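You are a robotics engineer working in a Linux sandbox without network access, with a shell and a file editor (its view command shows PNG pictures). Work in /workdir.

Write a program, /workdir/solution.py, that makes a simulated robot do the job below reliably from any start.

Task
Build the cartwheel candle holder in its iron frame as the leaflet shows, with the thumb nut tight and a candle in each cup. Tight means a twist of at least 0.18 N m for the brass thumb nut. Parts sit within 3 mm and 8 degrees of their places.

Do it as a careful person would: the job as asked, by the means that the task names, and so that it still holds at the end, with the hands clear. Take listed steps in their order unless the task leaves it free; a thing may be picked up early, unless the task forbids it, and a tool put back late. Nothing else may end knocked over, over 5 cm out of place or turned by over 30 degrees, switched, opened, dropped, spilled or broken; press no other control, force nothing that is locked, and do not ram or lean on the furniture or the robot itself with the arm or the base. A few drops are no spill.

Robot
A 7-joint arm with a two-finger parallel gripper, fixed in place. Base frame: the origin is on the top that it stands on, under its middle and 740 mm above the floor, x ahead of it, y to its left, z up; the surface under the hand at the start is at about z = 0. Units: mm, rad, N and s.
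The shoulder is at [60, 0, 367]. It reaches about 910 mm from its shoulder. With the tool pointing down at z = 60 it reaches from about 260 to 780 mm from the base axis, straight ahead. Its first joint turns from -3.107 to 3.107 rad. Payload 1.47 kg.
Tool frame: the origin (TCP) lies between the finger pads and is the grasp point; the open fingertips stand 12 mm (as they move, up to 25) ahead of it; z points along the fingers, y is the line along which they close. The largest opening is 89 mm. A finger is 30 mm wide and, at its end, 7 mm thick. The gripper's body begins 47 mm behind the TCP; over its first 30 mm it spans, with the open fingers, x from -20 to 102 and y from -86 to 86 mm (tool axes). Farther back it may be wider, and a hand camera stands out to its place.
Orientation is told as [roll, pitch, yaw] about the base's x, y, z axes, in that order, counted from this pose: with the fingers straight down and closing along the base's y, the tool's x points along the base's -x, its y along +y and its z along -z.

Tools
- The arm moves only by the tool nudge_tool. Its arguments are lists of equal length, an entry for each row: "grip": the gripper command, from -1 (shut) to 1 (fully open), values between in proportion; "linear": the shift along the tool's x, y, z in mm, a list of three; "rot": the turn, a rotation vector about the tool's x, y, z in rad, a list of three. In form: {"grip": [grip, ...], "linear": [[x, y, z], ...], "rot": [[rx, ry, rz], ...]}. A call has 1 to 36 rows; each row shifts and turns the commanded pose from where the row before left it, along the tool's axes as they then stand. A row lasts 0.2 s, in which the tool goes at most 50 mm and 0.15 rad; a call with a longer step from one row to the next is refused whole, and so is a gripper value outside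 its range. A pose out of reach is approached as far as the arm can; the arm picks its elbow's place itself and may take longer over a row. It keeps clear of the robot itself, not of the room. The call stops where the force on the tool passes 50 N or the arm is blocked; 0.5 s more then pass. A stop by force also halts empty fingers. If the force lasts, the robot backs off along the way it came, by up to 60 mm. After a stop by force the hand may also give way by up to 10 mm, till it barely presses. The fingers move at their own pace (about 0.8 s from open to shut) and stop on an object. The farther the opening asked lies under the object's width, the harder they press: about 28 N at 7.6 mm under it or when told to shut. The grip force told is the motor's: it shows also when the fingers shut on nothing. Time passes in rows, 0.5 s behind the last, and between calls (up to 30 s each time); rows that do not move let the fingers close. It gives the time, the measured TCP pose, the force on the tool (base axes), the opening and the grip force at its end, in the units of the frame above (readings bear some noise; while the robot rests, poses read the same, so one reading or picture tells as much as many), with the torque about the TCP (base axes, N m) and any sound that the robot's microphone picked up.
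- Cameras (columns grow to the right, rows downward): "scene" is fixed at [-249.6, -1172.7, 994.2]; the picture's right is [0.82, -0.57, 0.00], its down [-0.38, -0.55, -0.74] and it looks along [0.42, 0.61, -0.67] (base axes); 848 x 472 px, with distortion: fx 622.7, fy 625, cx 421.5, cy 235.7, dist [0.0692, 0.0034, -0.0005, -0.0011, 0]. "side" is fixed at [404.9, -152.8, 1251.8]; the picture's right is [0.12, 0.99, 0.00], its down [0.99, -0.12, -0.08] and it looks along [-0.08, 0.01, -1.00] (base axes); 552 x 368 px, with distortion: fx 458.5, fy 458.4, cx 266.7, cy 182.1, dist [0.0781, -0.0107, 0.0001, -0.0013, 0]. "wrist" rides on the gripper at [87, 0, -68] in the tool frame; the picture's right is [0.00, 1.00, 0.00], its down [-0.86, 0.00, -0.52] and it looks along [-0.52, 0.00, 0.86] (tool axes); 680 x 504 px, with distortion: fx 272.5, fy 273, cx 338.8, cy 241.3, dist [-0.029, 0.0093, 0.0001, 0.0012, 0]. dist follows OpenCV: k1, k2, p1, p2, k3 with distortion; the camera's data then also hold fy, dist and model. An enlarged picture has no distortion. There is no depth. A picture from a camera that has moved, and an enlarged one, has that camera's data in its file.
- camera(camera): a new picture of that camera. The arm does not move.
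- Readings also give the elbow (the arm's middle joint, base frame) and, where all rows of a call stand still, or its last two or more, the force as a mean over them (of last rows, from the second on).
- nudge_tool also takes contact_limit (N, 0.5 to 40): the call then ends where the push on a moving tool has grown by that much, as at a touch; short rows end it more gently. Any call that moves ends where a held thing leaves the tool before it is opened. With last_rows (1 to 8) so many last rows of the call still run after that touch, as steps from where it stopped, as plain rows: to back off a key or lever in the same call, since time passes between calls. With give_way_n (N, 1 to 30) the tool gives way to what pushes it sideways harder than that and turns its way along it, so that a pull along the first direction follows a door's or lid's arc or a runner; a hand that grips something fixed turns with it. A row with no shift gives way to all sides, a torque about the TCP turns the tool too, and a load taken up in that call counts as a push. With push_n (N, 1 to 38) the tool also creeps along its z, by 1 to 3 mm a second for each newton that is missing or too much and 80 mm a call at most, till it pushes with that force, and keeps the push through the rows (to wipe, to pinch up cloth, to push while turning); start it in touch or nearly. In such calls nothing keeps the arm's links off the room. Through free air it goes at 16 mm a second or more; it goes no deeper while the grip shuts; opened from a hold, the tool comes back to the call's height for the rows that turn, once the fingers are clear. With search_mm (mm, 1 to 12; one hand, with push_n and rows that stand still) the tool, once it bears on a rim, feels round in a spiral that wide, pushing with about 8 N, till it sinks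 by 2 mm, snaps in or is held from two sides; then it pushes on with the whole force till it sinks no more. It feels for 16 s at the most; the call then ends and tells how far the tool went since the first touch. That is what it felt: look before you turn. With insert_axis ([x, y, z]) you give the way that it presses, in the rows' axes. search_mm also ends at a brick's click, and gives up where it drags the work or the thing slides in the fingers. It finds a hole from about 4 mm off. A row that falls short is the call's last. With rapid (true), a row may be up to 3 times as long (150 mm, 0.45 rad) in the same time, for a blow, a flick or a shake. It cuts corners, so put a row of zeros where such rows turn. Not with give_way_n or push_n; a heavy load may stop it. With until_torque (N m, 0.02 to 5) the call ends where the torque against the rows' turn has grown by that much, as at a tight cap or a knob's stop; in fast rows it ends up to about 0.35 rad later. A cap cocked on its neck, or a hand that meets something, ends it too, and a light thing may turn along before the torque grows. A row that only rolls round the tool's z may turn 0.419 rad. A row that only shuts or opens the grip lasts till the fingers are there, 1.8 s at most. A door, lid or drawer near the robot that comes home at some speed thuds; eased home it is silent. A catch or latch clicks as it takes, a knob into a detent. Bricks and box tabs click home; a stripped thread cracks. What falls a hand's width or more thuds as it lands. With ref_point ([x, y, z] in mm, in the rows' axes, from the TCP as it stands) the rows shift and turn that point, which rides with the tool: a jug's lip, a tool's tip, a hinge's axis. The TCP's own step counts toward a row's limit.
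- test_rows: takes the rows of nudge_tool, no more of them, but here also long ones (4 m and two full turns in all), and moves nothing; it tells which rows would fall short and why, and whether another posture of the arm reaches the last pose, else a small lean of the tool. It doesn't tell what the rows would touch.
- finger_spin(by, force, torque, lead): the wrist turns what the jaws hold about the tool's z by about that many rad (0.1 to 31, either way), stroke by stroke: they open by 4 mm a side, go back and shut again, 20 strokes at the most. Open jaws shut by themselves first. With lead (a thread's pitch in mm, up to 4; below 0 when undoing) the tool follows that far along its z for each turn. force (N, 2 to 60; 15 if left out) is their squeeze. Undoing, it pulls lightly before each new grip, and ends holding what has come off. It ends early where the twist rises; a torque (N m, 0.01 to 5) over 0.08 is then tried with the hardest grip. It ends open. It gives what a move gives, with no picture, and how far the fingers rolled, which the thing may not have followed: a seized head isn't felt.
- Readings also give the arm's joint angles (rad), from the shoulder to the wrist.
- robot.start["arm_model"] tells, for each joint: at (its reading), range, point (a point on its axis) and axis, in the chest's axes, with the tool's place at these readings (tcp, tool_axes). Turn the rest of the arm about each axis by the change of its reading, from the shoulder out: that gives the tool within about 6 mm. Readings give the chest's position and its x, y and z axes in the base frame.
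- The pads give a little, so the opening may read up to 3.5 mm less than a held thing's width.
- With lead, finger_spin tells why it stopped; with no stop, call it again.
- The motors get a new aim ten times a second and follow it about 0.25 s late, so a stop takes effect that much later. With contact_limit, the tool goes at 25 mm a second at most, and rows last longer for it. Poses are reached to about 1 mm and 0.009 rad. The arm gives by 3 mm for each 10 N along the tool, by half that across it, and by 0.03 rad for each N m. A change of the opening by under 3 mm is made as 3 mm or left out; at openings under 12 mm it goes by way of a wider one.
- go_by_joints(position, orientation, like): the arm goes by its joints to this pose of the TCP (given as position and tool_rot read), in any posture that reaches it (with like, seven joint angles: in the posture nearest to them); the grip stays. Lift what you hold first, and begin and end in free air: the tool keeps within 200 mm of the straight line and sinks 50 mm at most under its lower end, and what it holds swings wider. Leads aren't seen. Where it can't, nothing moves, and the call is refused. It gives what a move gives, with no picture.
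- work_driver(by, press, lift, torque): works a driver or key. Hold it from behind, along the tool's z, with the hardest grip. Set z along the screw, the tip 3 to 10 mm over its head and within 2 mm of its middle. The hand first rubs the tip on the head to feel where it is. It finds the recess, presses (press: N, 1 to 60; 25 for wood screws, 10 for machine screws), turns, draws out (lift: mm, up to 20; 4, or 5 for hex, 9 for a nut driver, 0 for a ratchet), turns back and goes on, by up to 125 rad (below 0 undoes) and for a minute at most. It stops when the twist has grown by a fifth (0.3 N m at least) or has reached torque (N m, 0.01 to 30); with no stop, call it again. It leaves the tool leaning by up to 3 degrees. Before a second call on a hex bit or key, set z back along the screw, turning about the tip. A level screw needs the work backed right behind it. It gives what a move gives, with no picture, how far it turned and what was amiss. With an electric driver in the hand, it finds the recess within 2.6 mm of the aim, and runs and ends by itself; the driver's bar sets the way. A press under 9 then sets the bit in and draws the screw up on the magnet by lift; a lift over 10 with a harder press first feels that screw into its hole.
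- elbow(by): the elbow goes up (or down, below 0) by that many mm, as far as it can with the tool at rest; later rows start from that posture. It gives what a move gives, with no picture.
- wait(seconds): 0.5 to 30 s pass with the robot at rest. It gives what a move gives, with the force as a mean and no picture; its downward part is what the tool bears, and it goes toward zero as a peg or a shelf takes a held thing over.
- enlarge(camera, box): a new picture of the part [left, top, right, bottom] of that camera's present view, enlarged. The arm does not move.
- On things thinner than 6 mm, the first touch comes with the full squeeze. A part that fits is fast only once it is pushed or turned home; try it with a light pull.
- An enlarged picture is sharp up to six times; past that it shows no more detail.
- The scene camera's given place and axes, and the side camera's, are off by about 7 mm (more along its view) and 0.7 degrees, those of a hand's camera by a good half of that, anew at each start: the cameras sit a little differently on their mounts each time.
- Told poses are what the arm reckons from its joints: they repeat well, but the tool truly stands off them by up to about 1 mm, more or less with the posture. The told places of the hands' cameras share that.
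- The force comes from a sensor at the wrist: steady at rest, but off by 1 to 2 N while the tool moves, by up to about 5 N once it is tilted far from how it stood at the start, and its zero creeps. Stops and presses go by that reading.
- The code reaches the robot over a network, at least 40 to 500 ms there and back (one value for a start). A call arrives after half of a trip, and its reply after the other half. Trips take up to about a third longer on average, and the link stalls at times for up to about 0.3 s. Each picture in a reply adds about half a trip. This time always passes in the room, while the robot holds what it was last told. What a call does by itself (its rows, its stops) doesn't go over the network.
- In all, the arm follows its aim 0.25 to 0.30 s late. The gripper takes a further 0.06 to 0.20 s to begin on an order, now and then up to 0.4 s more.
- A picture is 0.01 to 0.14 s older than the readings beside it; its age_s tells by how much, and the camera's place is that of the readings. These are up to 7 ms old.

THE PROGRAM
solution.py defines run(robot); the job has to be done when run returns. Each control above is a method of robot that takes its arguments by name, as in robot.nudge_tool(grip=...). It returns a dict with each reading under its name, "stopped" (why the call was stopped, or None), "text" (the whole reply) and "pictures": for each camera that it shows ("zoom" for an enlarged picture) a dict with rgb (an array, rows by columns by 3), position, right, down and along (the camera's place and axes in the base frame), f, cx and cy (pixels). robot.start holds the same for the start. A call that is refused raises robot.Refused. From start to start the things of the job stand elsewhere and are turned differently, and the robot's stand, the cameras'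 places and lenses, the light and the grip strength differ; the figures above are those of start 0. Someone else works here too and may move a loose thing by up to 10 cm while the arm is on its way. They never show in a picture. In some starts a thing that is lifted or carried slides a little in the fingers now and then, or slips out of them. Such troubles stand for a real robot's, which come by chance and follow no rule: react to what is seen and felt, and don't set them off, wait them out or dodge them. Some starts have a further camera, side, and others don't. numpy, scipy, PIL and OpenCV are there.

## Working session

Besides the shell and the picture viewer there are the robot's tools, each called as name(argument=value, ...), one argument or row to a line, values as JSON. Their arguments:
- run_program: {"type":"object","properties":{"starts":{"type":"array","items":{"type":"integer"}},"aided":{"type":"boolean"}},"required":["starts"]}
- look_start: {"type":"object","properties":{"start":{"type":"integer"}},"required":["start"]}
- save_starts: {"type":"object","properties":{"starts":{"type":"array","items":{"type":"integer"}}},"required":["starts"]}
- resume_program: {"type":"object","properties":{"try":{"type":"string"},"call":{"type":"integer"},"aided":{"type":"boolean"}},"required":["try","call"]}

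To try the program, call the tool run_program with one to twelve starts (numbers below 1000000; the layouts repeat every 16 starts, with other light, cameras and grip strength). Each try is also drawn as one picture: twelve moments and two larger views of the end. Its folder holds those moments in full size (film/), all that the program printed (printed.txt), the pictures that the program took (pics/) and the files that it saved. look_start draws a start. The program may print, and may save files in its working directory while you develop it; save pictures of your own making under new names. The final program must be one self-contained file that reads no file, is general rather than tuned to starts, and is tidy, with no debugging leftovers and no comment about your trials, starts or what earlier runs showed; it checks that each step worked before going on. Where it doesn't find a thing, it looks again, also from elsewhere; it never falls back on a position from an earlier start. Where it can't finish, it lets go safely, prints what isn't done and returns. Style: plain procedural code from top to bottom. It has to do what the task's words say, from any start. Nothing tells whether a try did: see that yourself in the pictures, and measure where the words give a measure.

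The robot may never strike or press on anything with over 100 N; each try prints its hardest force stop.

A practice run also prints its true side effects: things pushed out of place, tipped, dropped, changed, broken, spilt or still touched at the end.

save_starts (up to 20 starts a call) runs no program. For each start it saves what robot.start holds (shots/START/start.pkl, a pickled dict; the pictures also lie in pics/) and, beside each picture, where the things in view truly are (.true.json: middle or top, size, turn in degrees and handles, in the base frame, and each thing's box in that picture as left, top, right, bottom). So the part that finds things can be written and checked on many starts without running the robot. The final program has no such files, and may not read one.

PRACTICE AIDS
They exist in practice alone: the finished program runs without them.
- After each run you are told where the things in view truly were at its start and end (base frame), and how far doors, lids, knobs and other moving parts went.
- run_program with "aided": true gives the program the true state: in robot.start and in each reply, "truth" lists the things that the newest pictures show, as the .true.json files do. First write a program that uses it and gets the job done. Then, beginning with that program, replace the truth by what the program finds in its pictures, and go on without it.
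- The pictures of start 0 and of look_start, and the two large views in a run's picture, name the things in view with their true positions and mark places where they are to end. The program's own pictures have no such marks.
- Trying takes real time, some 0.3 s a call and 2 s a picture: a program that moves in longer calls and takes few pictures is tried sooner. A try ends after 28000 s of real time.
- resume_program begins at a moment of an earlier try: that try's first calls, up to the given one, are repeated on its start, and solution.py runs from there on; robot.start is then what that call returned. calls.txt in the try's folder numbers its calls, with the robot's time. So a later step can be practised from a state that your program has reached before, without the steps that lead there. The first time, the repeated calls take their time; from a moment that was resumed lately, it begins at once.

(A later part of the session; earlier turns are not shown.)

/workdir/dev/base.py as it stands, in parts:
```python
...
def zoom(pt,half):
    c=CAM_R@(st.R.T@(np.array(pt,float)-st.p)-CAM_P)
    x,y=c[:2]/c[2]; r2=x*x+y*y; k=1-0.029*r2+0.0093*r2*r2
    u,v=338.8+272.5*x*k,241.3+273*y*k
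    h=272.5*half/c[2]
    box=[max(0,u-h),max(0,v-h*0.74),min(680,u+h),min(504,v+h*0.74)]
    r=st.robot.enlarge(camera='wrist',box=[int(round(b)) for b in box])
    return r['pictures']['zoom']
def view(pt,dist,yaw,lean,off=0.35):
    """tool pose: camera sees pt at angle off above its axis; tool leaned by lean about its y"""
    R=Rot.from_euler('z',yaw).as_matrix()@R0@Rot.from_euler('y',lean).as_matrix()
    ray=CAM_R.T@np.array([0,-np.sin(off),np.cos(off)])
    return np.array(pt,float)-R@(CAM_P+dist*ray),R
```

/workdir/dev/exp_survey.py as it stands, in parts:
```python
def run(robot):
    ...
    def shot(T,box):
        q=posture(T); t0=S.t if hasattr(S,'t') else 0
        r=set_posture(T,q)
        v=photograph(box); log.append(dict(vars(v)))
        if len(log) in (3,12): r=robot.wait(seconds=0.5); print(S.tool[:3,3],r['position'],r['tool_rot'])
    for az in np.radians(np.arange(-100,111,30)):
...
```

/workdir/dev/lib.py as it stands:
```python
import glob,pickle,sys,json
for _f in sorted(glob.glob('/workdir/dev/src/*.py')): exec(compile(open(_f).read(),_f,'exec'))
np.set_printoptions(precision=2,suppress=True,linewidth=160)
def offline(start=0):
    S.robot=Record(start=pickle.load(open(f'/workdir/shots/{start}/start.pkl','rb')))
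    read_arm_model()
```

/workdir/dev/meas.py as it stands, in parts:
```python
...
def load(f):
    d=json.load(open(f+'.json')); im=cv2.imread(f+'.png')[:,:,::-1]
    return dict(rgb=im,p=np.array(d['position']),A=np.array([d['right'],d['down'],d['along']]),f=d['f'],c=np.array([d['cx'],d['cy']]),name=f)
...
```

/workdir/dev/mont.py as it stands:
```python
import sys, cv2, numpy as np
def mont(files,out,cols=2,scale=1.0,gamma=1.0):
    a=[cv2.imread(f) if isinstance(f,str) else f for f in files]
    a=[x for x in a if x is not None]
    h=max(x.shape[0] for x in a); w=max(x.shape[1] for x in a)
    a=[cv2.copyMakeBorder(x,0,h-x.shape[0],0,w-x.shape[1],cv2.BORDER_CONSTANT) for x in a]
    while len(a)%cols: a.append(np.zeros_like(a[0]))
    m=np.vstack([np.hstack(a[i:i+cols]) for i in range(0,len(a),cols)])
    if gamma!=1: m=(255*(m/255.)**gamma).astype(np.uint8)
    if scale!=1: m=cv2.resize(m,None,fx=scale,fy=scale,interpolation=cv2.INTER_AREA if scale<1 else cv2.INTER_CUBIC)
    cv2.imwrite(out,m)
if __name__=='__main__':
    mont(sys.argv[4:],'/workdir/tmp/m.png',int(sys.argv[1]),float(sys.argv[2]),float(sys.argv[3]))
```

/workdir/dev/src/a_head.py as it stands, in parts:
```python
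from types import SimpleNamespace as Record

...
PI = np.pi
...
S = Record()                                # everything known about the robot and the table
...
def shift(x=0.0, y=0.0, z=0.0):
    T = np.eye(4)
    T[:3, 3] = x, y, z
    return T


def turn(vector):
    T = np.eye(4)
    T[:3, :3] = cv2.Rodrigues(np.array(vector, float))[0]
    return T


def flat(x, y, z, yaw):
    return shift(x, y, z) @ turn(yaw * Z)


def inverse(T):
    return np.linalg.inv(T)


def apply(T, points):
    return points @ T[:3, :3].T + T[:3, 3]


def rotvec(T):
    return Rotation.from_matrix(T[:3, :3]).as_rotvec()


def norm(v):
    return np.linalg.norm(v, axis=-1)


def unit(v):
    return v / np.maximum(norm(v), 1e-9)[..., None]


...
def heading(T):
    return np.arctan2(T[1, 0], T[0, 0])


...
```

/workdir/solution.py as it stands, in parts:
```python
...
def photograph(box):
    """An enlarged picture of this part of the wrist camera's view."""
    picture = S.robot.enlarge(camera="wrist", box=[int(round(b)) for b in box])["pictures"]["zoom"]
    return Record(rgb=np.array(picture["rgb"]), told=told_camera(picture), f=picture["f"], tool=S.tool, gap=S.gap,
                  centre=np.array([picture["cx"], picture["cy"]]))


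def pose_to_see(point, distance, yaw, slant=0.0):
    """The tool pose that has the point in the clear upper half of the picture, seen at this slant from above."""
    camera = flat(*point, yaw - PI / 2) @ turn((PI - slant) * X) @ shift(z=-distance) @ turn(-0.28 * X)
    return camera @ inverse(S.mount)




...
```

```bash
cd /workdir && cat > dev/src/b0_shapes.py <<'E'
# ---------------------------------------------------------------- solids

def arc(radius, first=0.0, last=None, n=32):
    """Points on an arc (degrees), or on a whole circle."""
    angles = np.linspace(first, first + 360 if last is None else last, n, endpoint=last is not None)
    return radius * np.c_[np.cos(np.radians(angles)), np.sin(np.radians(angles))]


def level(outline, z):
    return np.c_[np.array(outline, float), np.full(len(outline), z)]


def loft(*rings):
    """The faces of the solid through these anticlockwise rings."""
    faces = [] if np.allclose(rings[0], rings[-1]) else [rings[0][::-1], rings[-1]]
    for a, b in zip(rings, rings[1:]):
        faces += list(np.stack([a, np.roll(a, -1, 0), np.roll(b, -1, 0), b], 1))
    return faces


def prism(outline, bottom, top):
    return loft(level(outline, bottom), level(outline, top))


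def box(x0, x1, y0, y1, z0, z1):
    return prism([(x0, y0), (x1, y0), (x1, y1), (x0, y1)], z0, z1)


def lathe(profile, n=32):
    return loft(*[level(arc(radius, n=n), z) for radius, z in profile])


def moved(T, faces):
    return [apply(T, face) for face in faces]


def solid(faces, marks=(), spacing=2.5):
    """A shape with its faces, points along its edges and a cloud of points on it. Marks are loops seen on a face."""
    normals = unit(np.array([np.cross(face, np.roll(face, -1, 0)).sum(0) for face in faces]))
    sides = {}
    for face, normal in zip(faces, normals):
        for a, b in zip(face, np.roll(face, -1, 0)):
            sides.setdefault(frozenset([tuple(a.round(3)), tuple(b.round(3))]), []).append((a, b, normal))
    edges = [(*s[0], s[1][2], s[0][2] @ s[1][2] < 0.85) for s in sides.values() if len(s) == 2]
    for mark in marks:
        normal = unit(np.cross(mark, np.roll(mark, -1, 0)).sum(0))
        edges += [(a, b, normal, normal, True) for a, b in zip(mark, np.roll(mark, -1, 0))]
    a, b, left, right, sharp = map(np.array, zip(*edges))
    counts = np.ceil(norm(b - a) / spacing).astype(int)
    edge = np.repeat(np.arange(len(a)), counts)
    points = a[edge] + (b - a)[edge] * np.concatenate([(np.arange(n) + 0.5) / n for n in counts])[:, None]
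    cloud = [points, *faces]
    for p, q, r, s in (face for face in faces if len(face) == 4):
        u, v = np.meshgrid(*[np.linspace(0, 1, 2 + int(norm(side) / spacing / 2)) for side in (q - p, s - p)])
        cloud.append(p + np.c_[u.ravel(), v.ravel(), (u * v).ravel()] @ [q - p, s - p, p - q + r - s])
    cloud = np.vstack(cloud)
    cloud = cloud[np.unique((cloud / spacing).round(), axis=0, return_index=True)[1]]
    middle = (cloud.min(0) + cloud.max(0)) / 2
    return Record(faces=faces, normals=normals, starts=np.cumsum([0] + [len(face) for face in faces[:-1]]),
                  tails=np.vstack(faces), heads=np.vstack([np.roll(face, -1, 0) for face in faces]),
                  points=points, along=unit(b - a)[edge], left=left[edge], right=right[edge], sharp=sharp[edge],
                  weight=(norm(b - a) / counts / spacing)[edge], cloud=cloud, middle=middle,
                  radius=norm(cloud - middle).max())


def behind(shape, pose, eye, points):
    """Which of the points the shape hides from the eye."""
    eye, rays = apply(inverse(pose), eye), (points - eye) @ pose[:3, :3]
    nearest = np.clip(rays @ (shape.middle - eye) / norm(rays) ** 2, 0, 1)
    hidden = norm(eye + rays * nearest[:, None] - shape.middle) < shape.radius
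    if hidden.any():
        rays, tails, heads = rays[hidden], shape.tails - eye, shape.heads - eye
        across = np.cross(rays, [0.31, 0.83, 0.46])
        above = across @ heads.T > 0
        crossing = ((across @ tails.T > 0) != above) & ((rays @ np.cross(tails, heads).T > 0) == above)
        slope = rays @ shape.normals.T
        depth = (tails[shape.starts] * shape.normals).sum(1) / np.minimum(slope, -1e-9)
        hidden[hidden] = (np.logical_xor.reduceat(crossing, shape.starts, 1) & (slope < 0) & (depth > 0)
                          & (depth < 1 - 0.6 / norm(rays)[:, None])).any(1)
    return hidden


# ---------------------------------------------------------------- the kit

def frame_shape():
    faces = lathe([(120, 9), (144.5, 9), (144.5, 24), (141.5, 24), (141.5, 12), (120, 12), (120, 9)], 72)
    faces += prism(arc(27), 9, 12)
    faces += loft(*[level(arc(radius, 30, n=6), z) for radius, z in ((9.24, 12), (9.24, 29), (6.5, 35))])
    faces += lathe([(3.8, 35), (3.8, 62), (3, 63)], 16)
    roof = [(-4, 12), (4, 12), (4, 28), (1, 34), (-1, 34), (-4, 28)]
    divider = moved(turn(PI / 2 * Z) @ turn(PI / 2 * X), prism(roof, 113.5, 141.5))
    for angle in (60, 180, 300):
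        faces += moved(turn(np.radians(angle) * Z), box(20, 125, -9, 9, 9, 11.9) + divider)
    return solid(faces, spacing=4)


def rim_shape():
    """Its origin is the wheel's middle, level with its underside."""
    def ends(radius):
        return 60 - np.degrees(np.arcsin(4.35 / radius))
    outer, side = arc(140, -ends(140), ends(140), 25), np.degrees(np.arcsin(6.35 / 112))
    inner = [arc(112, ends(112), 30 + side, 6), arc(112, 30 - side, side - 30, 12), arc(112, -30 - side, -ends(112), 6)]
    notch = [apply(turn(angle * Z), level([(126, 6.35), (126, -6.35)], 0))[:, :2] for angle in (PI / 6, -PI / 6)]
    faces = prism(np.vstack([outer, *inner]), 0, 13)
    faces += prism(np.vstack([outer, inner[0], notch[0], inner[1], notch[1], inner[2]]), 13, 26)
    return solid(faces, [level(arc(4.4, n=16) + (126, 0), 26)])


def hub_shape():
    side = np.degrees(np.arcsin(6.35 / 28))
    lobes = [arc(28, angle + side, angle + 60 - side, 5) for angle in range(0, 360, 60)]
    slots = [apply(turn(k * PI / 3 * Z), level([(15, -6.35), (15, 6.35)], 0))[:, :2] for k in range(6)]
    faces = prism(np.vstack(lobes), 0, 13) + prism(np.vstack([np.vstack(pair) for pair in zip(slots, lobes)]), 13, 26)
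    return solid(faces, [level(arc(9.6, n=6), 26)])


def spoke_shape():
    """It lies along x, with its origin in its middle."""
    def section(half, chamfer, z):
        h, c = half, half - chamfer
        return level([(h, -c), (h, c), (c, h), (-c, h), (-h, c), (-h, -c), (-c, -h), (c, -h)], z)
    half = [(7.5, 3, 41), (6, 1.2, 41), (6, 1.2, 53.8), (4.8, 0.5, 55)]
    rings = [section(h, c, -z) for h, c, z in half[::-1]] + [section(h, c, z) for h, c, z in half]
    return solid(moved(turn(PI / 2 * Y), loft(*rings)))


def washer_shape():
    return solid(lathe([(28, 0), (28, 3), (11, 3), (11, 13), (4.5, 13), (4.5, 0.5)], 48))


def nut_shape():
    return solid(lathe([(8, 0), (8, 3), (14, 3), (14, 13), (13, 16.5), (10.5, 19.8), (6, 22.3), (0.5, 23)]))


def cup_shape():
    return solid(lathe([(3, 0), (4, 1), (4, 9), (14, 9), (24, 12.5), (24, 14), (12.75, 12), (12.75, 33.5),
                        (14.25, 36), (12.2, 36), (11.4, 33.5), (11.4, 13)], 40))


def candle_shape():
    return solid(lathe([(11, 0), (11, 85), (9, 94), (1, 102), (0.7, 102.1), (0.7, 107)]))


def block_shape():
    """The candles stand along its y."""
    holes = [level(arc(radius, n=16) + (x, y), 20) for x, radius in ((35, 11.5), (-35, 4.4)) for y in (-80, 0, 80)]
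    return solid(box(-60, 60, -110, 110, 0, 20), holes, spacing=4)


E
cat > dev/src/c_cam.py <<'E'
# ---------------------------------------------------------------- the wrist camera

def read_camera_model():
    picture = S.robot.start["pictures"]["wrist"]
    camera = shift(*picture["position"])
    axes = np.array([picture[axis] for axis in ("right", "down", "along")]).T
    camera[:3, :3] = Rotation.from_matrix(axes).as_matrix()
    S.mount = inverse(S.tool) @ camera
    S.lens = Record(size=np.array(picture["rgb"].shape[1::-1]), f=picture["f"],
                    centre=np.array([picture["cx"], picture["cy"]]))


def make_view(rgb, f, centre, tool, gap):
    tones = cv2.GaussianBlur(np.sqrt(rgb.astype(np.float32) / 255), (0, 0), 0.8)
    return Record(rgb=rgb, tones=tones, f=f, centre=np.array(centre), tool=tool, gap=gap)


def photograph(window):
    """An enlarged picture of this part of the wrist camera's view."""
    picture = S.robot.enlarge(camera="wrist", box=[int(round(side)) for side in window])["pictures"]["zoom"]
    return make_view(np.array(picture["rgb"]), picture["f"], (picture["cx"], picture["cy"]), S.tool, S.gap)


def project(view, points):
    """Pixels and depths of points in the base frame."""
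    seen = apply(inverse(view.tool @ S.mount), points)
    return view.centre + view.f * seen[..., :2] / np.maximum(seen[..., 2:], 1), seen[..., 2]


def in_picture(view, pixels, margin=3):
    return ((pixels > margin) & (pixels < np.array(view.rgb.shape[1::-1]) - 1 - margin)).all(-1)


def sample(image, pixels):
    return cv2.remap(image, pixels.astype(np.float32), None, cv2.INTER_LINEAR, borderMode=cv2.BORDER_REPLICATE)


def pose_to_see(point, distance, yaw, slant=0.0):
    """The tool pose that has the point in the clear upper half of the picture, seen at this slant from above."""
    camera = flat(*point, yaw - PI / 2) @ turn((PI - slant) * X) @ shift(z=-distance) @ turn(-0.28 * X)
    return camera @ inverse(S.mount)


# ---------------------------------------------------------------- fitting shapes to the edges in pictures

def visible_edges(thing, view, others):
    """Points on the thing's edges that this view should show, with their directions and weights."""
    shape, eye = thing.shape, (view.tool @ S.mount)[:3, 3]
    rays = apply(inverse(thing.pose), eye) - shape.points
    left, right = (rays * shape.left).sum(1) > 0, (rays * shape.right).sum(1) > 0
    points = apply(thing.pose, shape.points)
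    pixels, depth = project(view, points)
    index = np.flatnonzero(((left != right) | left & shape.sharp) & in_picture(view, pixels) & (depth > 20))
    for other in [thing, *others, Record(shape=hand_shape(round(view.gap)), pose=view.tool)]:
        index = index[~behind(other.shape, other.pose, eye, points[index])]
    weights = shape.weight[index] * np.where(left != right, 1, 0.5)[index]
    return points[index], shape.along[index] @ thing.pose[:3, :3].T, weights


def edge_profiles(thing, view, others, about, reach):
    """The contrast across each visible edge point, and how the point moves with the thing and with the camera."""
    points, along, weights = visible_edges(thing, view, others)
    if len(points) < 8:
        return None
    camera = view.tool @ S.mount
    pixels, depth = project(view, points)
    tangent = unit(project(view, points + 0.1 * along)[0] - pixels)
    normal = tangent @ [[0, 1], [-1, 0]]
    scale = view.f / np.median(depth)
    half = int(2 * max(2.5, reach * scale)) + 2
    line = pixels[:, None] + normal[:, None] * np.arange(-half, half + 1)[:, None] / 2
    tones = sum(sample(view.tones, line + k * tangent[:, None]) for k in (-2, 0, 2)) / 3
    push = np.c_[normal, -(normal * (pixels - view.centre)).sum(1) / view.f] * (view.f / depth)[:, None]
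    local = push @ camera[:3, :3].T @ about[:3, :3]
    rates = np.c_[local, np.cross(apply(inverse(about), points), local),
                  -push, -np.cross(apply(inverse(camera), points), push)]
    return Record(contrast=norm(tones[:, 2:] - tones[:, :-2]), rates=rates, weights=weights, scale=scale, half=half - 1)


def nearest_edges(found):
    """How far (pixels) the picture's edge lies from each edge point, and how clear it is."""
    contrast, rows = found.contrast, np.arange(len(found.contrast))
    peaks = (contrast[:, 1:-1] >= contrast[:, 2:]) & (contrast[:, 1:-1] > contrast[:, :-2])
    offsets = np.arange(1 - found.half, found.half)
    best = (peaks * np.sqrt(contrast[:, 1:-1]) * np.exp(-(offsets / found.half) ** 2)).argmax(1)
    a, b, c = (contrast[rows, best + k] for k in range(3))
    fraction = np.clip((a - c) / np.minimum(2 * (a - 2 * b + c), -1e-9), -0.5, 0.5)
    return (offsets[best] + fraction) / 2, peaks[rows, best] * b ** 2 / (b ** 2 + 0.02 ** 2)


def twist(step):
    return shift(*step[:3]) @ turn(step[3:])


def fit(thing, views, spread, about=None, others=None, mount_spread=np.zeros(6)):
    """Moves the thing's pose onto the edges in the views and returns the share of its edges that are seen there.

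    spread tells how far it may be off along and about the axes of the pose `about` (by default the base's axes
    at its middle), mount_spread the same for the camera on its mount."""
    about = shift(*centre_of(thing)) if about is None else about
    others = [other for other in (S.things if others is None else others) if other is not thing]
    spread, state, first, mount = np.r_[spread, mount_spread], np.zeros(12), thing.pose, S.mount
    doubt = 2.5 * max(spread[:3].max(), spread[3:6].max() * thing.shape.radius / 2, spread[6:9].max())
    share = 0.0
    for stage, reach in enumerate((doubt, min(doubt / 2, 2), min(doubt / 4, 1), 0.5, 0.4)):
        founds = [edge_profiles(thing, view, others, about @ twist(state[:6]), reach) for view in views]
        founds = [found for found in founds if found]
        if not founds:
            return 0.0
        if stage == 0:
            state = best_guess(founds, spread)
        else:
            offsets, clear = np.hstack([nearest_edges(found) for found in founds])
            rates = np.vstack([found.rates for found in founds]) * spread
            weights = np.concatenate([found.weights for found in founds])
            noise = np.concatenate([np.full(len(f.weights), np.hypot(0.4, f.scale * reach / 4)) for f in founds])
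            prior, step = state / np.maximum(spread, 1e-12), np.zeros(12)
            for _ in range(6):
                misfit = (offsets - rates @ step) / noise
                w = weights * clear / (1 + misfit ** 2) / noise ** 2 * min(1, 60 * len(founds) / weights.sum())
                step = np.linalg.solve(rates.T * w @ rates + np.eye(12), rates.T * w @ offsets - prior)
            state = state + step * spread
            share = np.average(clear * (np.abs(misfit) < 2), weights=weights)
        thing.pose = about @ twist(state[:6]) @ inverse(about) @ first
        S.mount = mount @ twist(state[6:])
    return share


def best_guess(founds, spread):
    """Among many guesses, the step that brings most edge points onto contrast."""
    draws = np.random.default_rng(0).normal(size=(1200, 12))
    guesses = np.zeros((1, 12))
    for width in (1.1, 0.4, 0.15):
        guesses = np.vstack([guesses, np.repeat(guesses, 1200 // len(guesses), 0) + width * draws * (spread > 0)])
        merit = 0
        for found in founds:
            some = slice(None, None, 1 + len(found.weights) // 250)
            contrast = found.contrast[some] / (found.contrast[some] + 0.05)
            blur = max(0.5, width * found.half / 12)
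            contrast = np.pad(cv2.GaussianBlur(contrast, (0, 1), blur), ((0, 0), (1, 1)))
            cells = np.rint(2 * (guesses * spread) @ found.rates[some].T).astype(int) + found.half + 1
            cells = np.clip(cells, 0, contrast.shape[1] - 1)
            merit += contrast[np.arange(len(contrast)), cells] @ found.weights[some] * some.step
        merit = merit * (1 - 0.004 * (guesses ** 2).sum(1))
        guesses = guesses[np.argsort(-merit)[:30]]
    return guesses[0] * spread


def centre_of(thing):
    return apply(thing.pose, thing.shape.middle)


E
cat > dev/src/b1_hand.py <<'E'
# ---------------------------------------------------------------- the hand

def fingertip(gap):
    """How far the fingertips stand ahead of the TCP."""
    return float(np.interp(gap, [0, 13, 27, 40, 54, 71, 89], [24.6, 25.1, 25.2, 24.2, 22.2, 18.5, 12.3]))


def hand_boxes(gap):
    """Boxes (x0, x1, y0, y1, z0, z1) in the tool frame that hold the hand; the first four are the fingers."""
    tip, pad = fingertip(gap), gap / 2
    link, link_z = (np.interp(gap, [0, 27, 40, 62, 89], v) for v in ([52, 65, 70, 78, 86], [-38, -44, -48, -55, -68]))
    side = [(-15.5, 15.5, pad, pad + 7.5, tip - 9, tip), (-15.5, 15.5, pad, pad + 14.5, tip - 42, tip - 9),
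            (-16, 16, 0, pad + 18, -60, tip - 42), (-9, 9, 0, (pad + 18 + link) / 2 + 4, -80, (tip - 42 + link_z) / 2),
            (-9, 9, 0, link + 2, -105, link_z)]
    both = [(x0, x1, *sorted((s * y0, s * y1)), z0, z1) for x0, x1, y0, y1, z0, z1 in side for s in (1, -1)]
    return np.array(both + [(-26, 31, -52, 52, -100, -47), (-39, 39, -56, 56, -185, -100), (-45, 45, -45, 45, -300, -185),
                            (-58, -26, -19, 19, -122, -79), (72, 111, -24, 24, -104, -63), (31, 90, -12, 12, -130, -88)])


@lru_cache(None)
def hand_shape(gap):
    """What of the hand can hide things from its camera."""
    return solid([face for b in hand_boxes(gap)[:11] for face in box(*(b + [-2, 2, -1, 1, -2, 2]))], spacing=50)


E
sed -i 's/^from types import/from functools import lru_cache\nfrom types import/' dev/src/a_head.py
cat >> dev/lib.py <<'E'
M0=np.eye(4); _a=np.arcsin(.5184); M0[:3,:3]=np.array([[0,1,0],[-np.cos(_a),0,-np.sin(_a)],[-np.sin(_a),0,np.cos(_a)]]).T; M0[:3,3]=86.5,0,-67
def load_survey(s,told=False):
    f=glob.glob(f'/workdir/runs/00[89]_start{s}/views.pkl')[0]
    V=pickle.load(open(f,'rb'))
    S.mount=inverse(V[10]['tool'])@V[10]['told']
    return [make_view(v['rgb'],v['f'],v['centre'],v['told']@inverse(S.mount) if told else v['tool'],v['gap']) for v in V]
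def load_json(f,gap=88.8):
    d=json.load(open(f+'.json')); im=np.ascontiguousarray(cv2.imread(f+'.png')[:,:,::-1])
    T=shift(*d['position']); T[:3,:3]=Rotation.from_matrix(np.array([d['right'],d['down'],d['along']]).T).as_matrix()
    return make_view(im,d['f'],(d['cx'],d['cy']),T@inverse(M0),gap)
def overlay(view,things,k=1.5,gamma=0.7,others=None,crop=None):
    im=(255*(view.rgb[:,:,::-1]/255.)**gamma).astype(np.uint8); im=cv2.resize(im,None,fx=k,fy=k,interpolation=cv2.INTER_CUBIC)
    allp=[]
    for t in things:
        P,_,_=visible_edges(t,view,[o for o in (things if others is None else others) if o is not t])
        px=(project(view,P)[0]+.5)*k-.5; allp.append(px)
        for u in px: cv2.circle(im,(int(round(u[0]*16)),int(round(u[1]*16))),14,(0,255,0),-1,cv2.LINE_AA,4)
    if crop:
        a=np.vstack(allp); lo=np.maximum(a.min(0)-crop,0).astype(int); hi=(a.max(0)+crop).astype(int); im=im[lo[1]:hi[1],lo[0]:hi[0]]
    return im
sys.path.insert(0,'/workdir/dev')
from mont import mont
def truth(s):
    out=[]
    for c in ('side','scene'):
        try: out+= [t for t in json.load(open(f'/workdir/shots/{s%16}/pics/000_{c}.true.json'))['things'] if not any(t['centre']==o['centre'] for o in out)]
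        except FileNotFoundError: pass
    return out
SURVEYS=[13,17,18,19,20,22,23,24,25,26,28,30,31]
E
cat > tmp/t1.py <<'E'
exec(open('/workdir/dev/lib.py').read())
import time
t=time.time(); sh=frame_shape(); print(time.time()-t,len(sh.points),len(sh.tails),len(sh.cloud))
S.things=[]
for s in SURVEYS:
  for told in (0,1):
    V=load_survey(s,told); m0=S.mount
    f=[t for t in truth(s) if 'frame' in t['name']][0]
    th=Record(shape=sh,pose=flat(*f['centre'][:2],0,np.radians(f['yaw'])))
    t=time.time()
    fit(th,V[8:],[3,3,0,0,0,.02],mount_spread=[3,3,3,.005,.005,.005])
    S.mount=S.mount
    q=fit(th,V,[1,1,0,0,0,.005],mount_spread=[2,2,2,.005,.005,.005])
    E=inverse(m0)@S.mount
    res=[]
    for v in V[8:]:
        t2=Record(shape=sh,pose=th.pose); fit(t2,[v],[1,1,1,0,0,.005]); res.append((t2.pose-th.pose)[:3,3])
    print(s,told,round(q,2),f['centre'][:2],f['yaw'],th.pose[:2,3],round(np.degrees(heading(th.pose)),2),E[:3,3],1000*rotvec(E),np.std(res,0),round(time.time()-t,1))
mont([overlay(v,[th]) for v in V[9:11]],'tmp/m.png',2)
E
python3 tmp/t1.py
```

```text
0.11623430252075195 4208 2320 3567
13 0 0.49 [280.0, 153.0] 47.0 [281.8  153.02] 46.66 [ 2.5   2.28 -2.18] [-0.72  0.79 -5.51] [0.28 0.36 0.35] 5.9
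13 1 0.54 [280.0, 153.0] 47.0 [280.81 154.08] 46.63 [ 1.57  1.76 -2.37] [ 0.63 -0.39 -5.18] [0.15 0.14 0.34] 5.9
17 0 0.44 [274.0, -201.0] -1.0 [ 273.71 -201.46] -0.67 [  1.24  -0.8  -13.59] [ 2.83 -1.39 -0.64] [0.53 0.69 0.3 ] 6.0
17 1 0.6 [274.0, -201.0] -1.0 [ 272.92 -200.94] -0.83 [  0.4   -0.99 -14.11] [ 0.55 -0.63 -2.02] [0.09 0.15 0.15] 6.2
18 0 0.47 [310.0, -200.0] 0.0 [ 310.42 -199.89] 0.12 [-2.47  0.71  4.92] [ 7.84 10.3  -1.07] [0.31 0.51 2.16] 6.1
18 1 0.66 [310.0, -200.0] 0.0 [ 309.51 -199.11] -0.03 [-1.36 -1.17  8.77] [ 3.38  3.99 -0.55] [0.09 0.14 0.07] 6.6
19 0 0.6 [318.0, -270.0] 0.0 [ 318.35 -270.38] -0.33 [-2.56  3.69 -4.85] [11.32 -5.26  9.07] [0.17 0.2  0.21] 6.2
19 1 0.62 [318.0, -270.0] 0.0 [ 318.42 -271.25] -0.08 [-1.61  4.64 -4.87] [12.83 -4.15  4.02] [0.2  0.1  0.21] 6.9
20 0 0.41 [344.0, -193.0] 2.0 [ 344.28 -193.36] 2.33 [0.78 1.81 1.01] [ 8.99 -2.34  2.67] [0.71 0.29 0.46] 7.0
20 1 0.62 [344.0, -193.0] 2.0 [ 344.48 -192.19] 2.44 [ 1.23 -1.28  6.29] [ 6.28 -4.83 -1.36] [0.07 0.06 0.17] 6.4
22 0 0.63 [293.0, 166.0] 44.0 [293.7  166.75] 44.33 [ 5.15 -1.21 -1.74] [1.5  5.51 2.99] [0.14 0.21 0.14] 5.9
22 1 0.61 [293.0, 166.0] 44.0 [292.81 167.03] 44.34 [ 4.41 -1.39 -1.68] [2.05 5.25 2.42] [0.05 0.15 0.08] 6.9
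23 0 0.55 [329.0, -210.0] 4.0 [ 329.43 -210.69] 4.11 [ 1.36 -3.02 -4.17] [ 5.93 -4.88 -6.14] [0.38 0.15 0.26] 6.7
23 1 0.56 [329.0, -210.0] 4.0 [ 328.49 -212.17] 4.15 [ 2.62 -1.55 -3.52] [ 6.99 -4.73 -6.83] [0.26 0.12 0.33] 6.2
24 0 0.61 [290.0, 148.0] 45.0 [290.43 147.67] 44.81 [-1.83  3.34  1.22] [4.55 1.79 5.24] [0.2  0.1  0.08] 6.9
24 1 0.61 [290.0, 148.0] 45.0 [288.7  147.02] 44.87 [-2.27  3.88  1.  ] [ 2.86 -0.81  3.88] [0.15 0.28 0.22] 7.3
25 0 0.42 [343.0, -233.0] 1.0 [ 342.67 -232.99] 0.4 [-0.59  2.7   8.41] [-0.85  8.79  8.21] [0.17 0.12 0.79] 7.0
25 1 0.33 [343.0, -233.0] 1.0 [ 342.34 -232.43] 0.63 [1.37 1.73 8.43] [0.44 5.73 1.04] [0.96 1.23 0.51] 6.5
26 0 0.46 [283.0, 126.0] 39.0 [282.47 125.65] 38.55 [ 2.4   0.53 -2.17] [ -1.24  -5.06 -11.89] [0.25 0.26 0.28] 6.0
26 1 0.51 [283.0, 126.0] 39.0 [282.11 126.1 ] 38.69 [ 1.97 -0.26 -2.02] [ -3.54  -4.54 -15.03] [0.07 0.07 0.19] 6.8
28 0 0.43 [345.0, -191.0] 2.0 [ 345.29 -190.78] 2.5 [ 0.86  3.14 -0.83] [ 7.38 10.32 -7.82] [0.26 0.08 0.79] 6.8
28 1 0.64 [345.0, -191.0] 2.0 [ 344.81 -191.78] 2.17 [ 3.03 -0.89  3.33] [-3.66  5.52 -4.13] [0.1  0.08 0.22] 5.7
30 0 0.59 [288.0, -220.0] -2.0 [ 288.25 -220.14] -1.58 [ 0.32 -0.95  3.07] [-6.59 -5.78  2.18] [0.14 0.12 0.2 ] 6.2
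30 1 0.48 [288.0, -220.0] -2.0 [ 288.6  -219.47] -1.48 [-3.72  1.86 -2.42] [-2.97  2.91  4.09] [0.2  0.09 2.05] 7.9
31 0 0.6 [260.0, -200.0] 0.0 [ 261.64 -199.59] 0.06 [ 6.12 -0.61 -3.37] [ 5.53 -1.2   5.  ] [0.17 0.15 0.13] 7.0
31 1 0.61 [260.0, -200.0] 0.0 [ 261.92 -199.7 ] 0.2 [ 6.05 -0.23 -3.11] [ 7.19 -0.85  2.75] [0.13 0.09 0.19] 7.6
```

View /workdir/tmp/m.png

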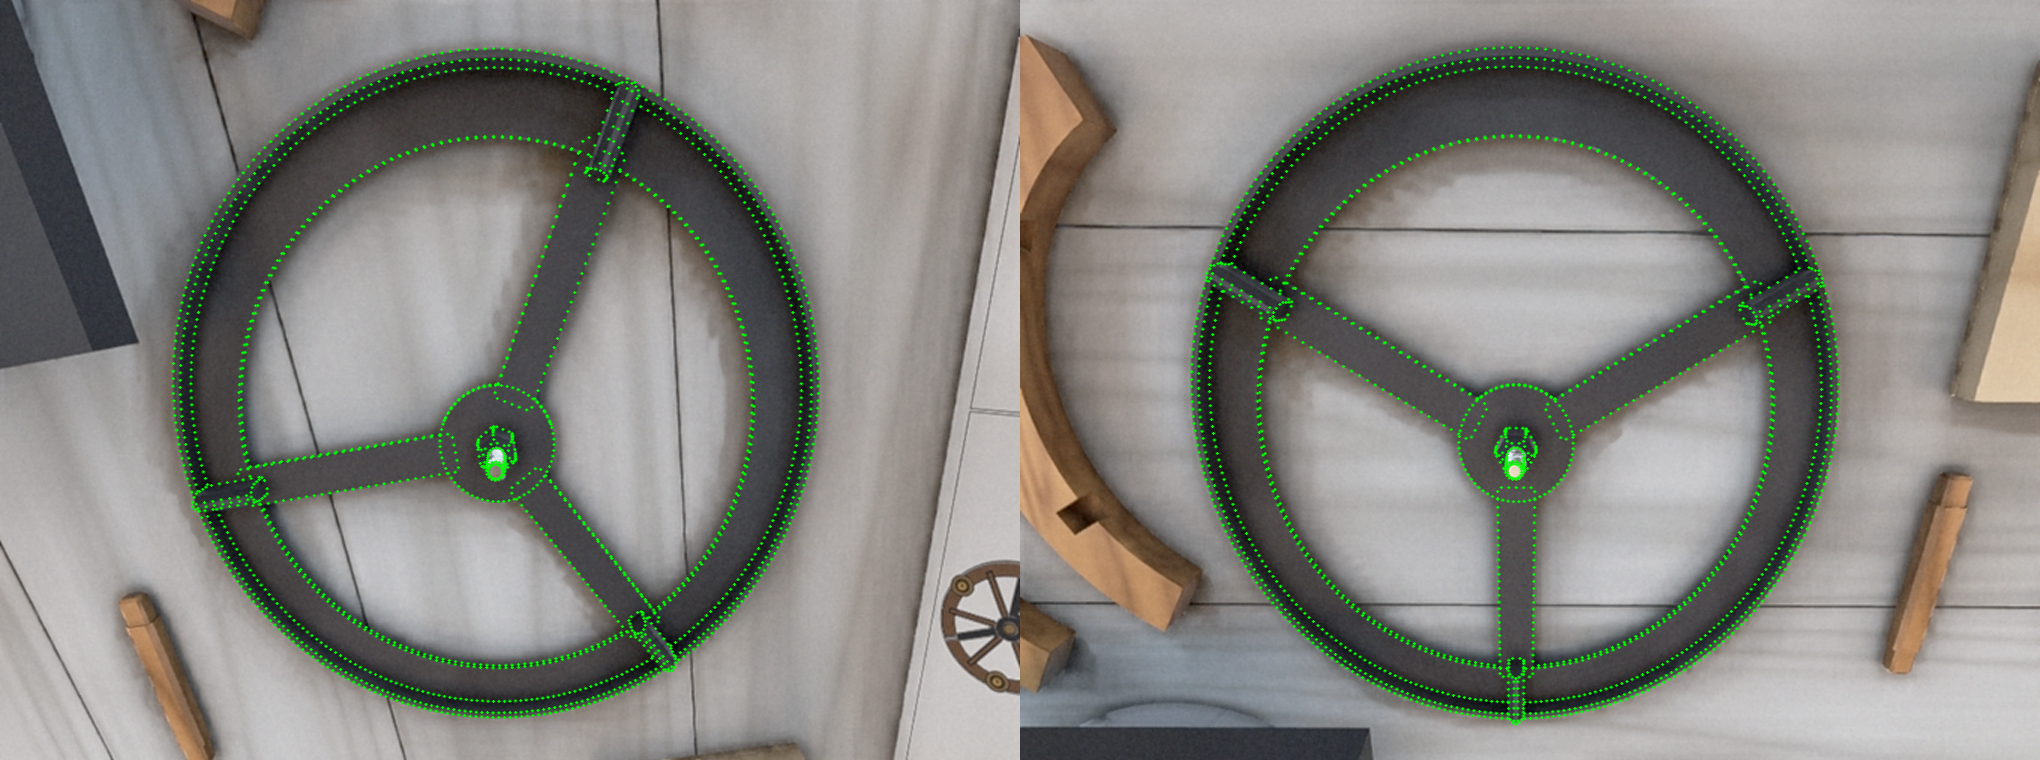

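```bash
cd /workdir && cat > tmp/t2.py <<'E'
exec(open('/workdir/dev/lib.py').read())
ims=[]
for s in SURVEYS:
    V=load_survey(s,1); out=[]
    for v in V:
        c=v.rgb.reshape(-1,3).astype(float)+1; sat=(c.max(1)-c.min(1))/c.max(1)
        m=(sat<.3)&(c.mean(1)>90); w=np.median(c[m],0)
        out.append([w[1],100*np.log(w[0]/w[1]),100*np.log(w[1]/w[2])])
    print(s,' '.join('%d/%d/%d'%tuple(o) for o in out))
    ims.append(V[2 if s%16 not in (6,8,10,13) else 3].rgb[:,:,::-1])
mont(ims[1:],'tmp/m.png',3,0.8)
E
python3 tmp/t2.py
```

```text
13 191/1/-2 188/0/-2 147/1/-2 145/2/0 134/2/0 157/1/-1 160/1/-2 160/0/-2 138/2/-1 134/2/0 135/2/0 139/2/0 131/3/0
17 132/0/-2 131/0/-1 134/1/-1 143/0/0 144/0/-2 153/-1/-3 160/-1/-3 150/-2/-5 132/1/-1 119/1/-1 122/2/0 130/1/-2 115/0/0
18 152/-5/-5 138/-3/-2 136/-2/-2 150/-2/-3 159/-4/-4 145/-5/-5 177/-5/-6 164/-6/-6 141/-2/-3 125/-3/-4 135/-2/-4 141/-3/-4 132/-2/-5
19 166/-1/-3 161/-1/-1 160/-1/-1 163/0/0 164/-1/-3 186/-2/-2 175/-2/-2 176/-3/-3 162/-1/-3 136/-1/-2 161/-1/-1 162/-1/-3 151/0/-1
20 156/2/0 143/4/0 143/4/1 152/3/2 146/3/0 156/2/0 173/1/0 175/0/-2 137/4/0 130/3/0 135/5/2 147/4/0 129/4/1
22 199/0/-1 194/0/-1 175/0/-1 160/0/0 143/0/0 157/0/0 178/0/-1 188/0/-1 143/0/-1 145/0/-2 148/0/0 141/1/-1 140/0/-2
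23 149/1/-1 147/2/0 148/2/0 146/2/0 146/2/0 168/1/-1 174/0/-1 159/-1/-2 140/2/0 149/1/0 121/3/0 142/2/0 137/3/0
24 176/0/-1 186/0/-2 167/0/-2 145/0/-1 141/0/0 148/1/0 152/0/-2 169/0/-2 151/1/-1 128/0/-1 131/2/-2 131/1/0 124/1/-1
25 168/1/-3 159/2/-2 147/2/-2 155/3/-1 155/1/-3 169/1/-3 187/0/-3 174/0/-4 156/1/-2 157/2/-3 144/2/-1 151/1/-2 141/2/-2
26 180/0/-2 201/-1/-3 170/0/-3 134/0/-2 130/0/-1 169/1/-1 169/0/-4 167/0/-3 140/0/-2 143/0/-3 129/1/-2 131/1/-3 127/1/-3
28 164/0/-3 146/1/-2 146/2/-2 162/1/-2 170/1/-1 177/1/-3 176/0/-3 193/-1/-4 153/1/-2 155/1/-3 146/2/-2 146/2/-2 142/1/-2
30 147/0/-2 149/0/0 160/1/1 156/-1/0 177/-1/-1 179/-1/-2 177/-1/-1 187/-3/-2 153/0/0 155/0/-1 139/0/-2 158/0/0 135/1/-1
31 171/1/0 143/2/1 154/2/1 158/1/1 162/1/0 171/0/0 177/0/0 161/0/-1 137/2/0 137/3/1 139/2/1 139/2/1 141/3/1
```

View /workdir/tmp/m.png

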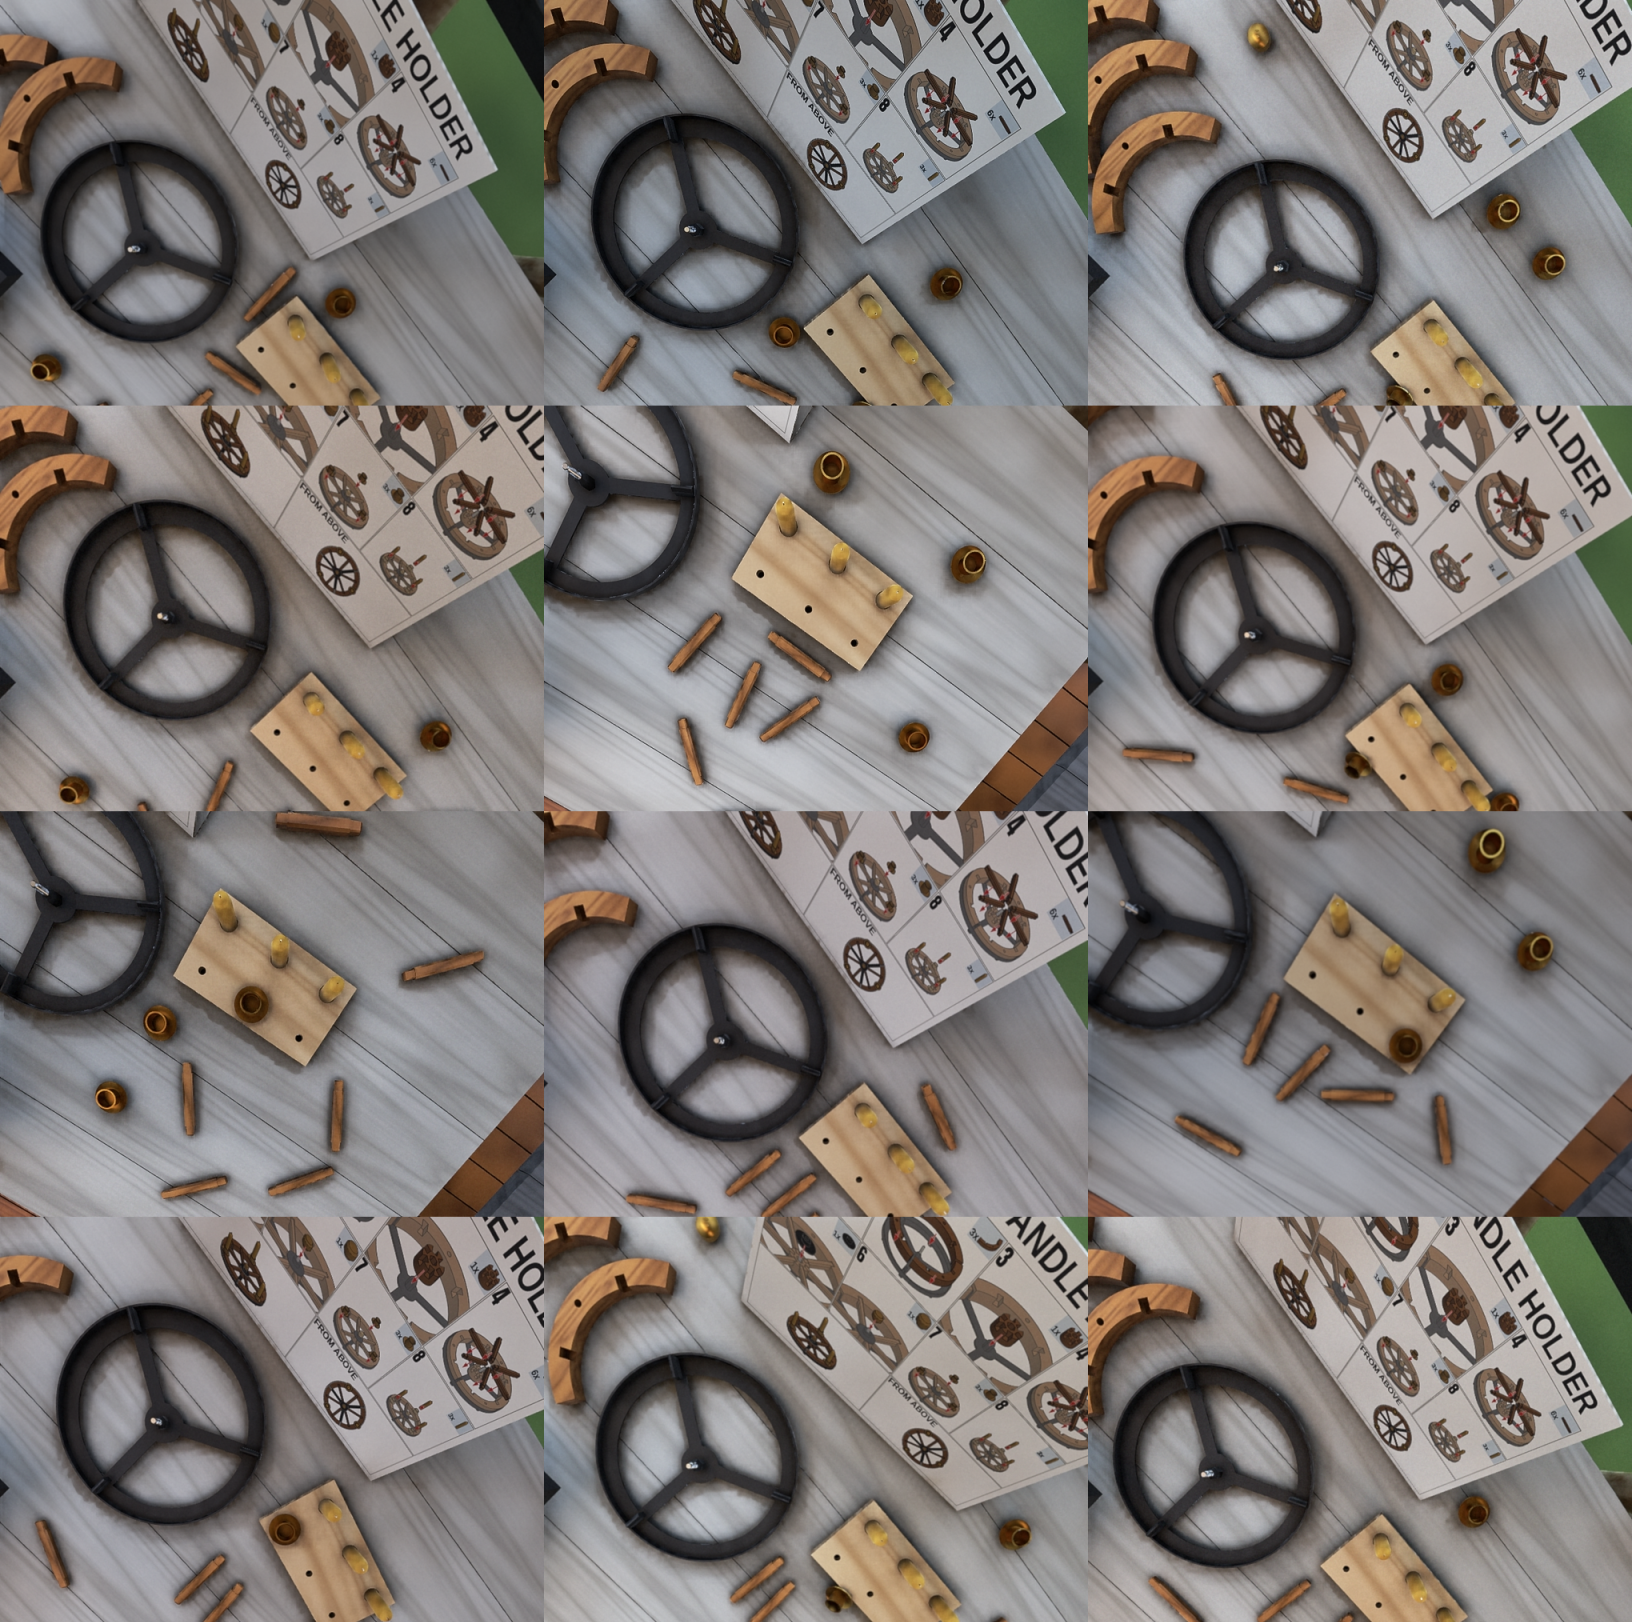

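```bash
cd /workdir && cat >> dev/lib.py <<'E'
def truth_things(s,shapes):
    out=[]
    for t in truth(s):
        n=t['name']; c=t['centre']; y=np.radians(t['yaw'])
        k=[k for k in ('frame','rim','hub','spoke','cup','beeswax') if k in n][0]; k={'beeswax':'candle'}.get(k,k)
        T=flat(c[0],c[1],t['foot_top_z'][0],y)
        if k=='rim': T=T@shift(-100.5)
        if k=='spoke': T=T@shift(z=7.5)
        out.append(Record(kind=k,shape=shapes.get(k),pose=T,tilt=t['tilt']))
    return out
E
cat > tmp/t2.py <<'E'
exec(open('/workdir/dev/lib.py').read())
D={}
for s in SURVEYS:
    V=load_survey(s,1)[:8]
    for th in truth_things(s,{}):
        g=np.mgrid[-1:1:9j,-1:1:9j].reshape(2,-1).T
        P={'frame':level(arc(132),12),'rim':level(np.vstack([arc(r,-50,50,40) for r in (119,126,133)]),22),'hub':level(arc(21,30,n=6),26),
           'spoke':level(g*[40,2],3),'cup':level(np.vstack([arc(r) for r in (5,10,15)]),15),'candle':level(g*4,70)}[th.kind]
        L=[(th.kind,P)]
        if th.kind=='candle': L.append(('block',level(g*[20,8]+[0,-35],15)))
        if th.kind=='frame': L.append(('table',level(np.vstack([arc(r,-35+k,35+k) for r in (70,100,112) for k in (0,120,240)]),0)))
        for k,P in L:
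          for v in V:
            px,d=project(v,apply(th.pose,P)); m=in_picture(v,px)
            if m.all() and norm(apply(th.pose,P).mean(0)[:2]-(v.tool@S.mount)[:2,3])<230:
                c=255*sample(v.tones,px[None])[0]**2+3
                D.setdefault(k,[]).append(np.c_[np.log(c[:,0]/150),np.log(c[:,0]/c[:,1]),np.log(c[:,1]/c[:,2])])
im=np.full((700,1400,3),255,np.uint8); cols=dict(frame=(0,0,0),rim=(0,0,255),hub=(0,0,150),spoke=(255,0,255),cup=(0,150,0),candle=(0,200,255),block=(255,0,0),table=(150,150,150))
for k,a in D.items():
    a=np.vstack(a); print(k,len(a),np.percentile(a,[2,16,50,84,98],axis=0).T.round(2).tolist())
    for l,u,v in a[np.random.permutation(len(a))[:1200]]:
        cv2.circle(im,(int(100+u*500),int(620-v*280)),1,cols[k],-1); cv2.circle(im,(int(1250+l*230),int(620-v*280)),1,cols[k],-1)
cv2.imwrite('tmp/m.png',im)
E
python3 tmp/t2.py
```

```text
rim 4320 [[-1.24, -0.1, 0.09, 0.21, 0.3], [0.28, 0.33, 0.37, 0.41, 0.58], [0.28, 0.4, 0.44, 0.48, 0.79]]
cup 3744 [[-1.45, -1.13, -0.81, -0.46, -0.03], [0.2, 0.41, 0.55, 0.7, 0.94], [0.47, 0.86, 1.18, 1.45, 1.75]]
candle 4698 [[-0.21, -0.03, 0.11, 0.23, 0.29], [0.16, 0.2, 0.25, 0.3, 0.35], [0.37, 0.67, 0.73, 0.78, 0.82]]
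block 5103 [[-0.03, 0.08, 0.16, 0.23, 0.28], [0.13, 0.16, 0.19, 0.21, 0.23], [0.2, 0.22, 0.24, 0.27, 0.3]]
hub 120 [[-1.47, -1.18, -0.81, -0.07, 0.23], [0.06, 0.36, 0.47, 0.57, 0.68], [0.02, 0.39, 0.57, 0.75, 1.3]]
spoke 6642 [[-0.83, -0.42, -0.17, 0.02, 0.16], [0.15, 0.33, 0.38, 0.41, 0.44], [0.09, 0.33, 0.42, 0.46, 0.51]]
frame 352 [[-2.44, -1.71, -1.39, -1.2, -1.05], [-0.03, 0.02, 0.07, 0.11, 0.18], [-0.12, -0.07, -0.03, 0.04, 0.14]]
table 4032 [[-1.07, -0.37, -0.01, 0.12, 0.2], [-0.05, -0.02, 0.01, 0.05, 0.12], [-0.06, -0.04, -0.02, 0.02, 0.11]]
```

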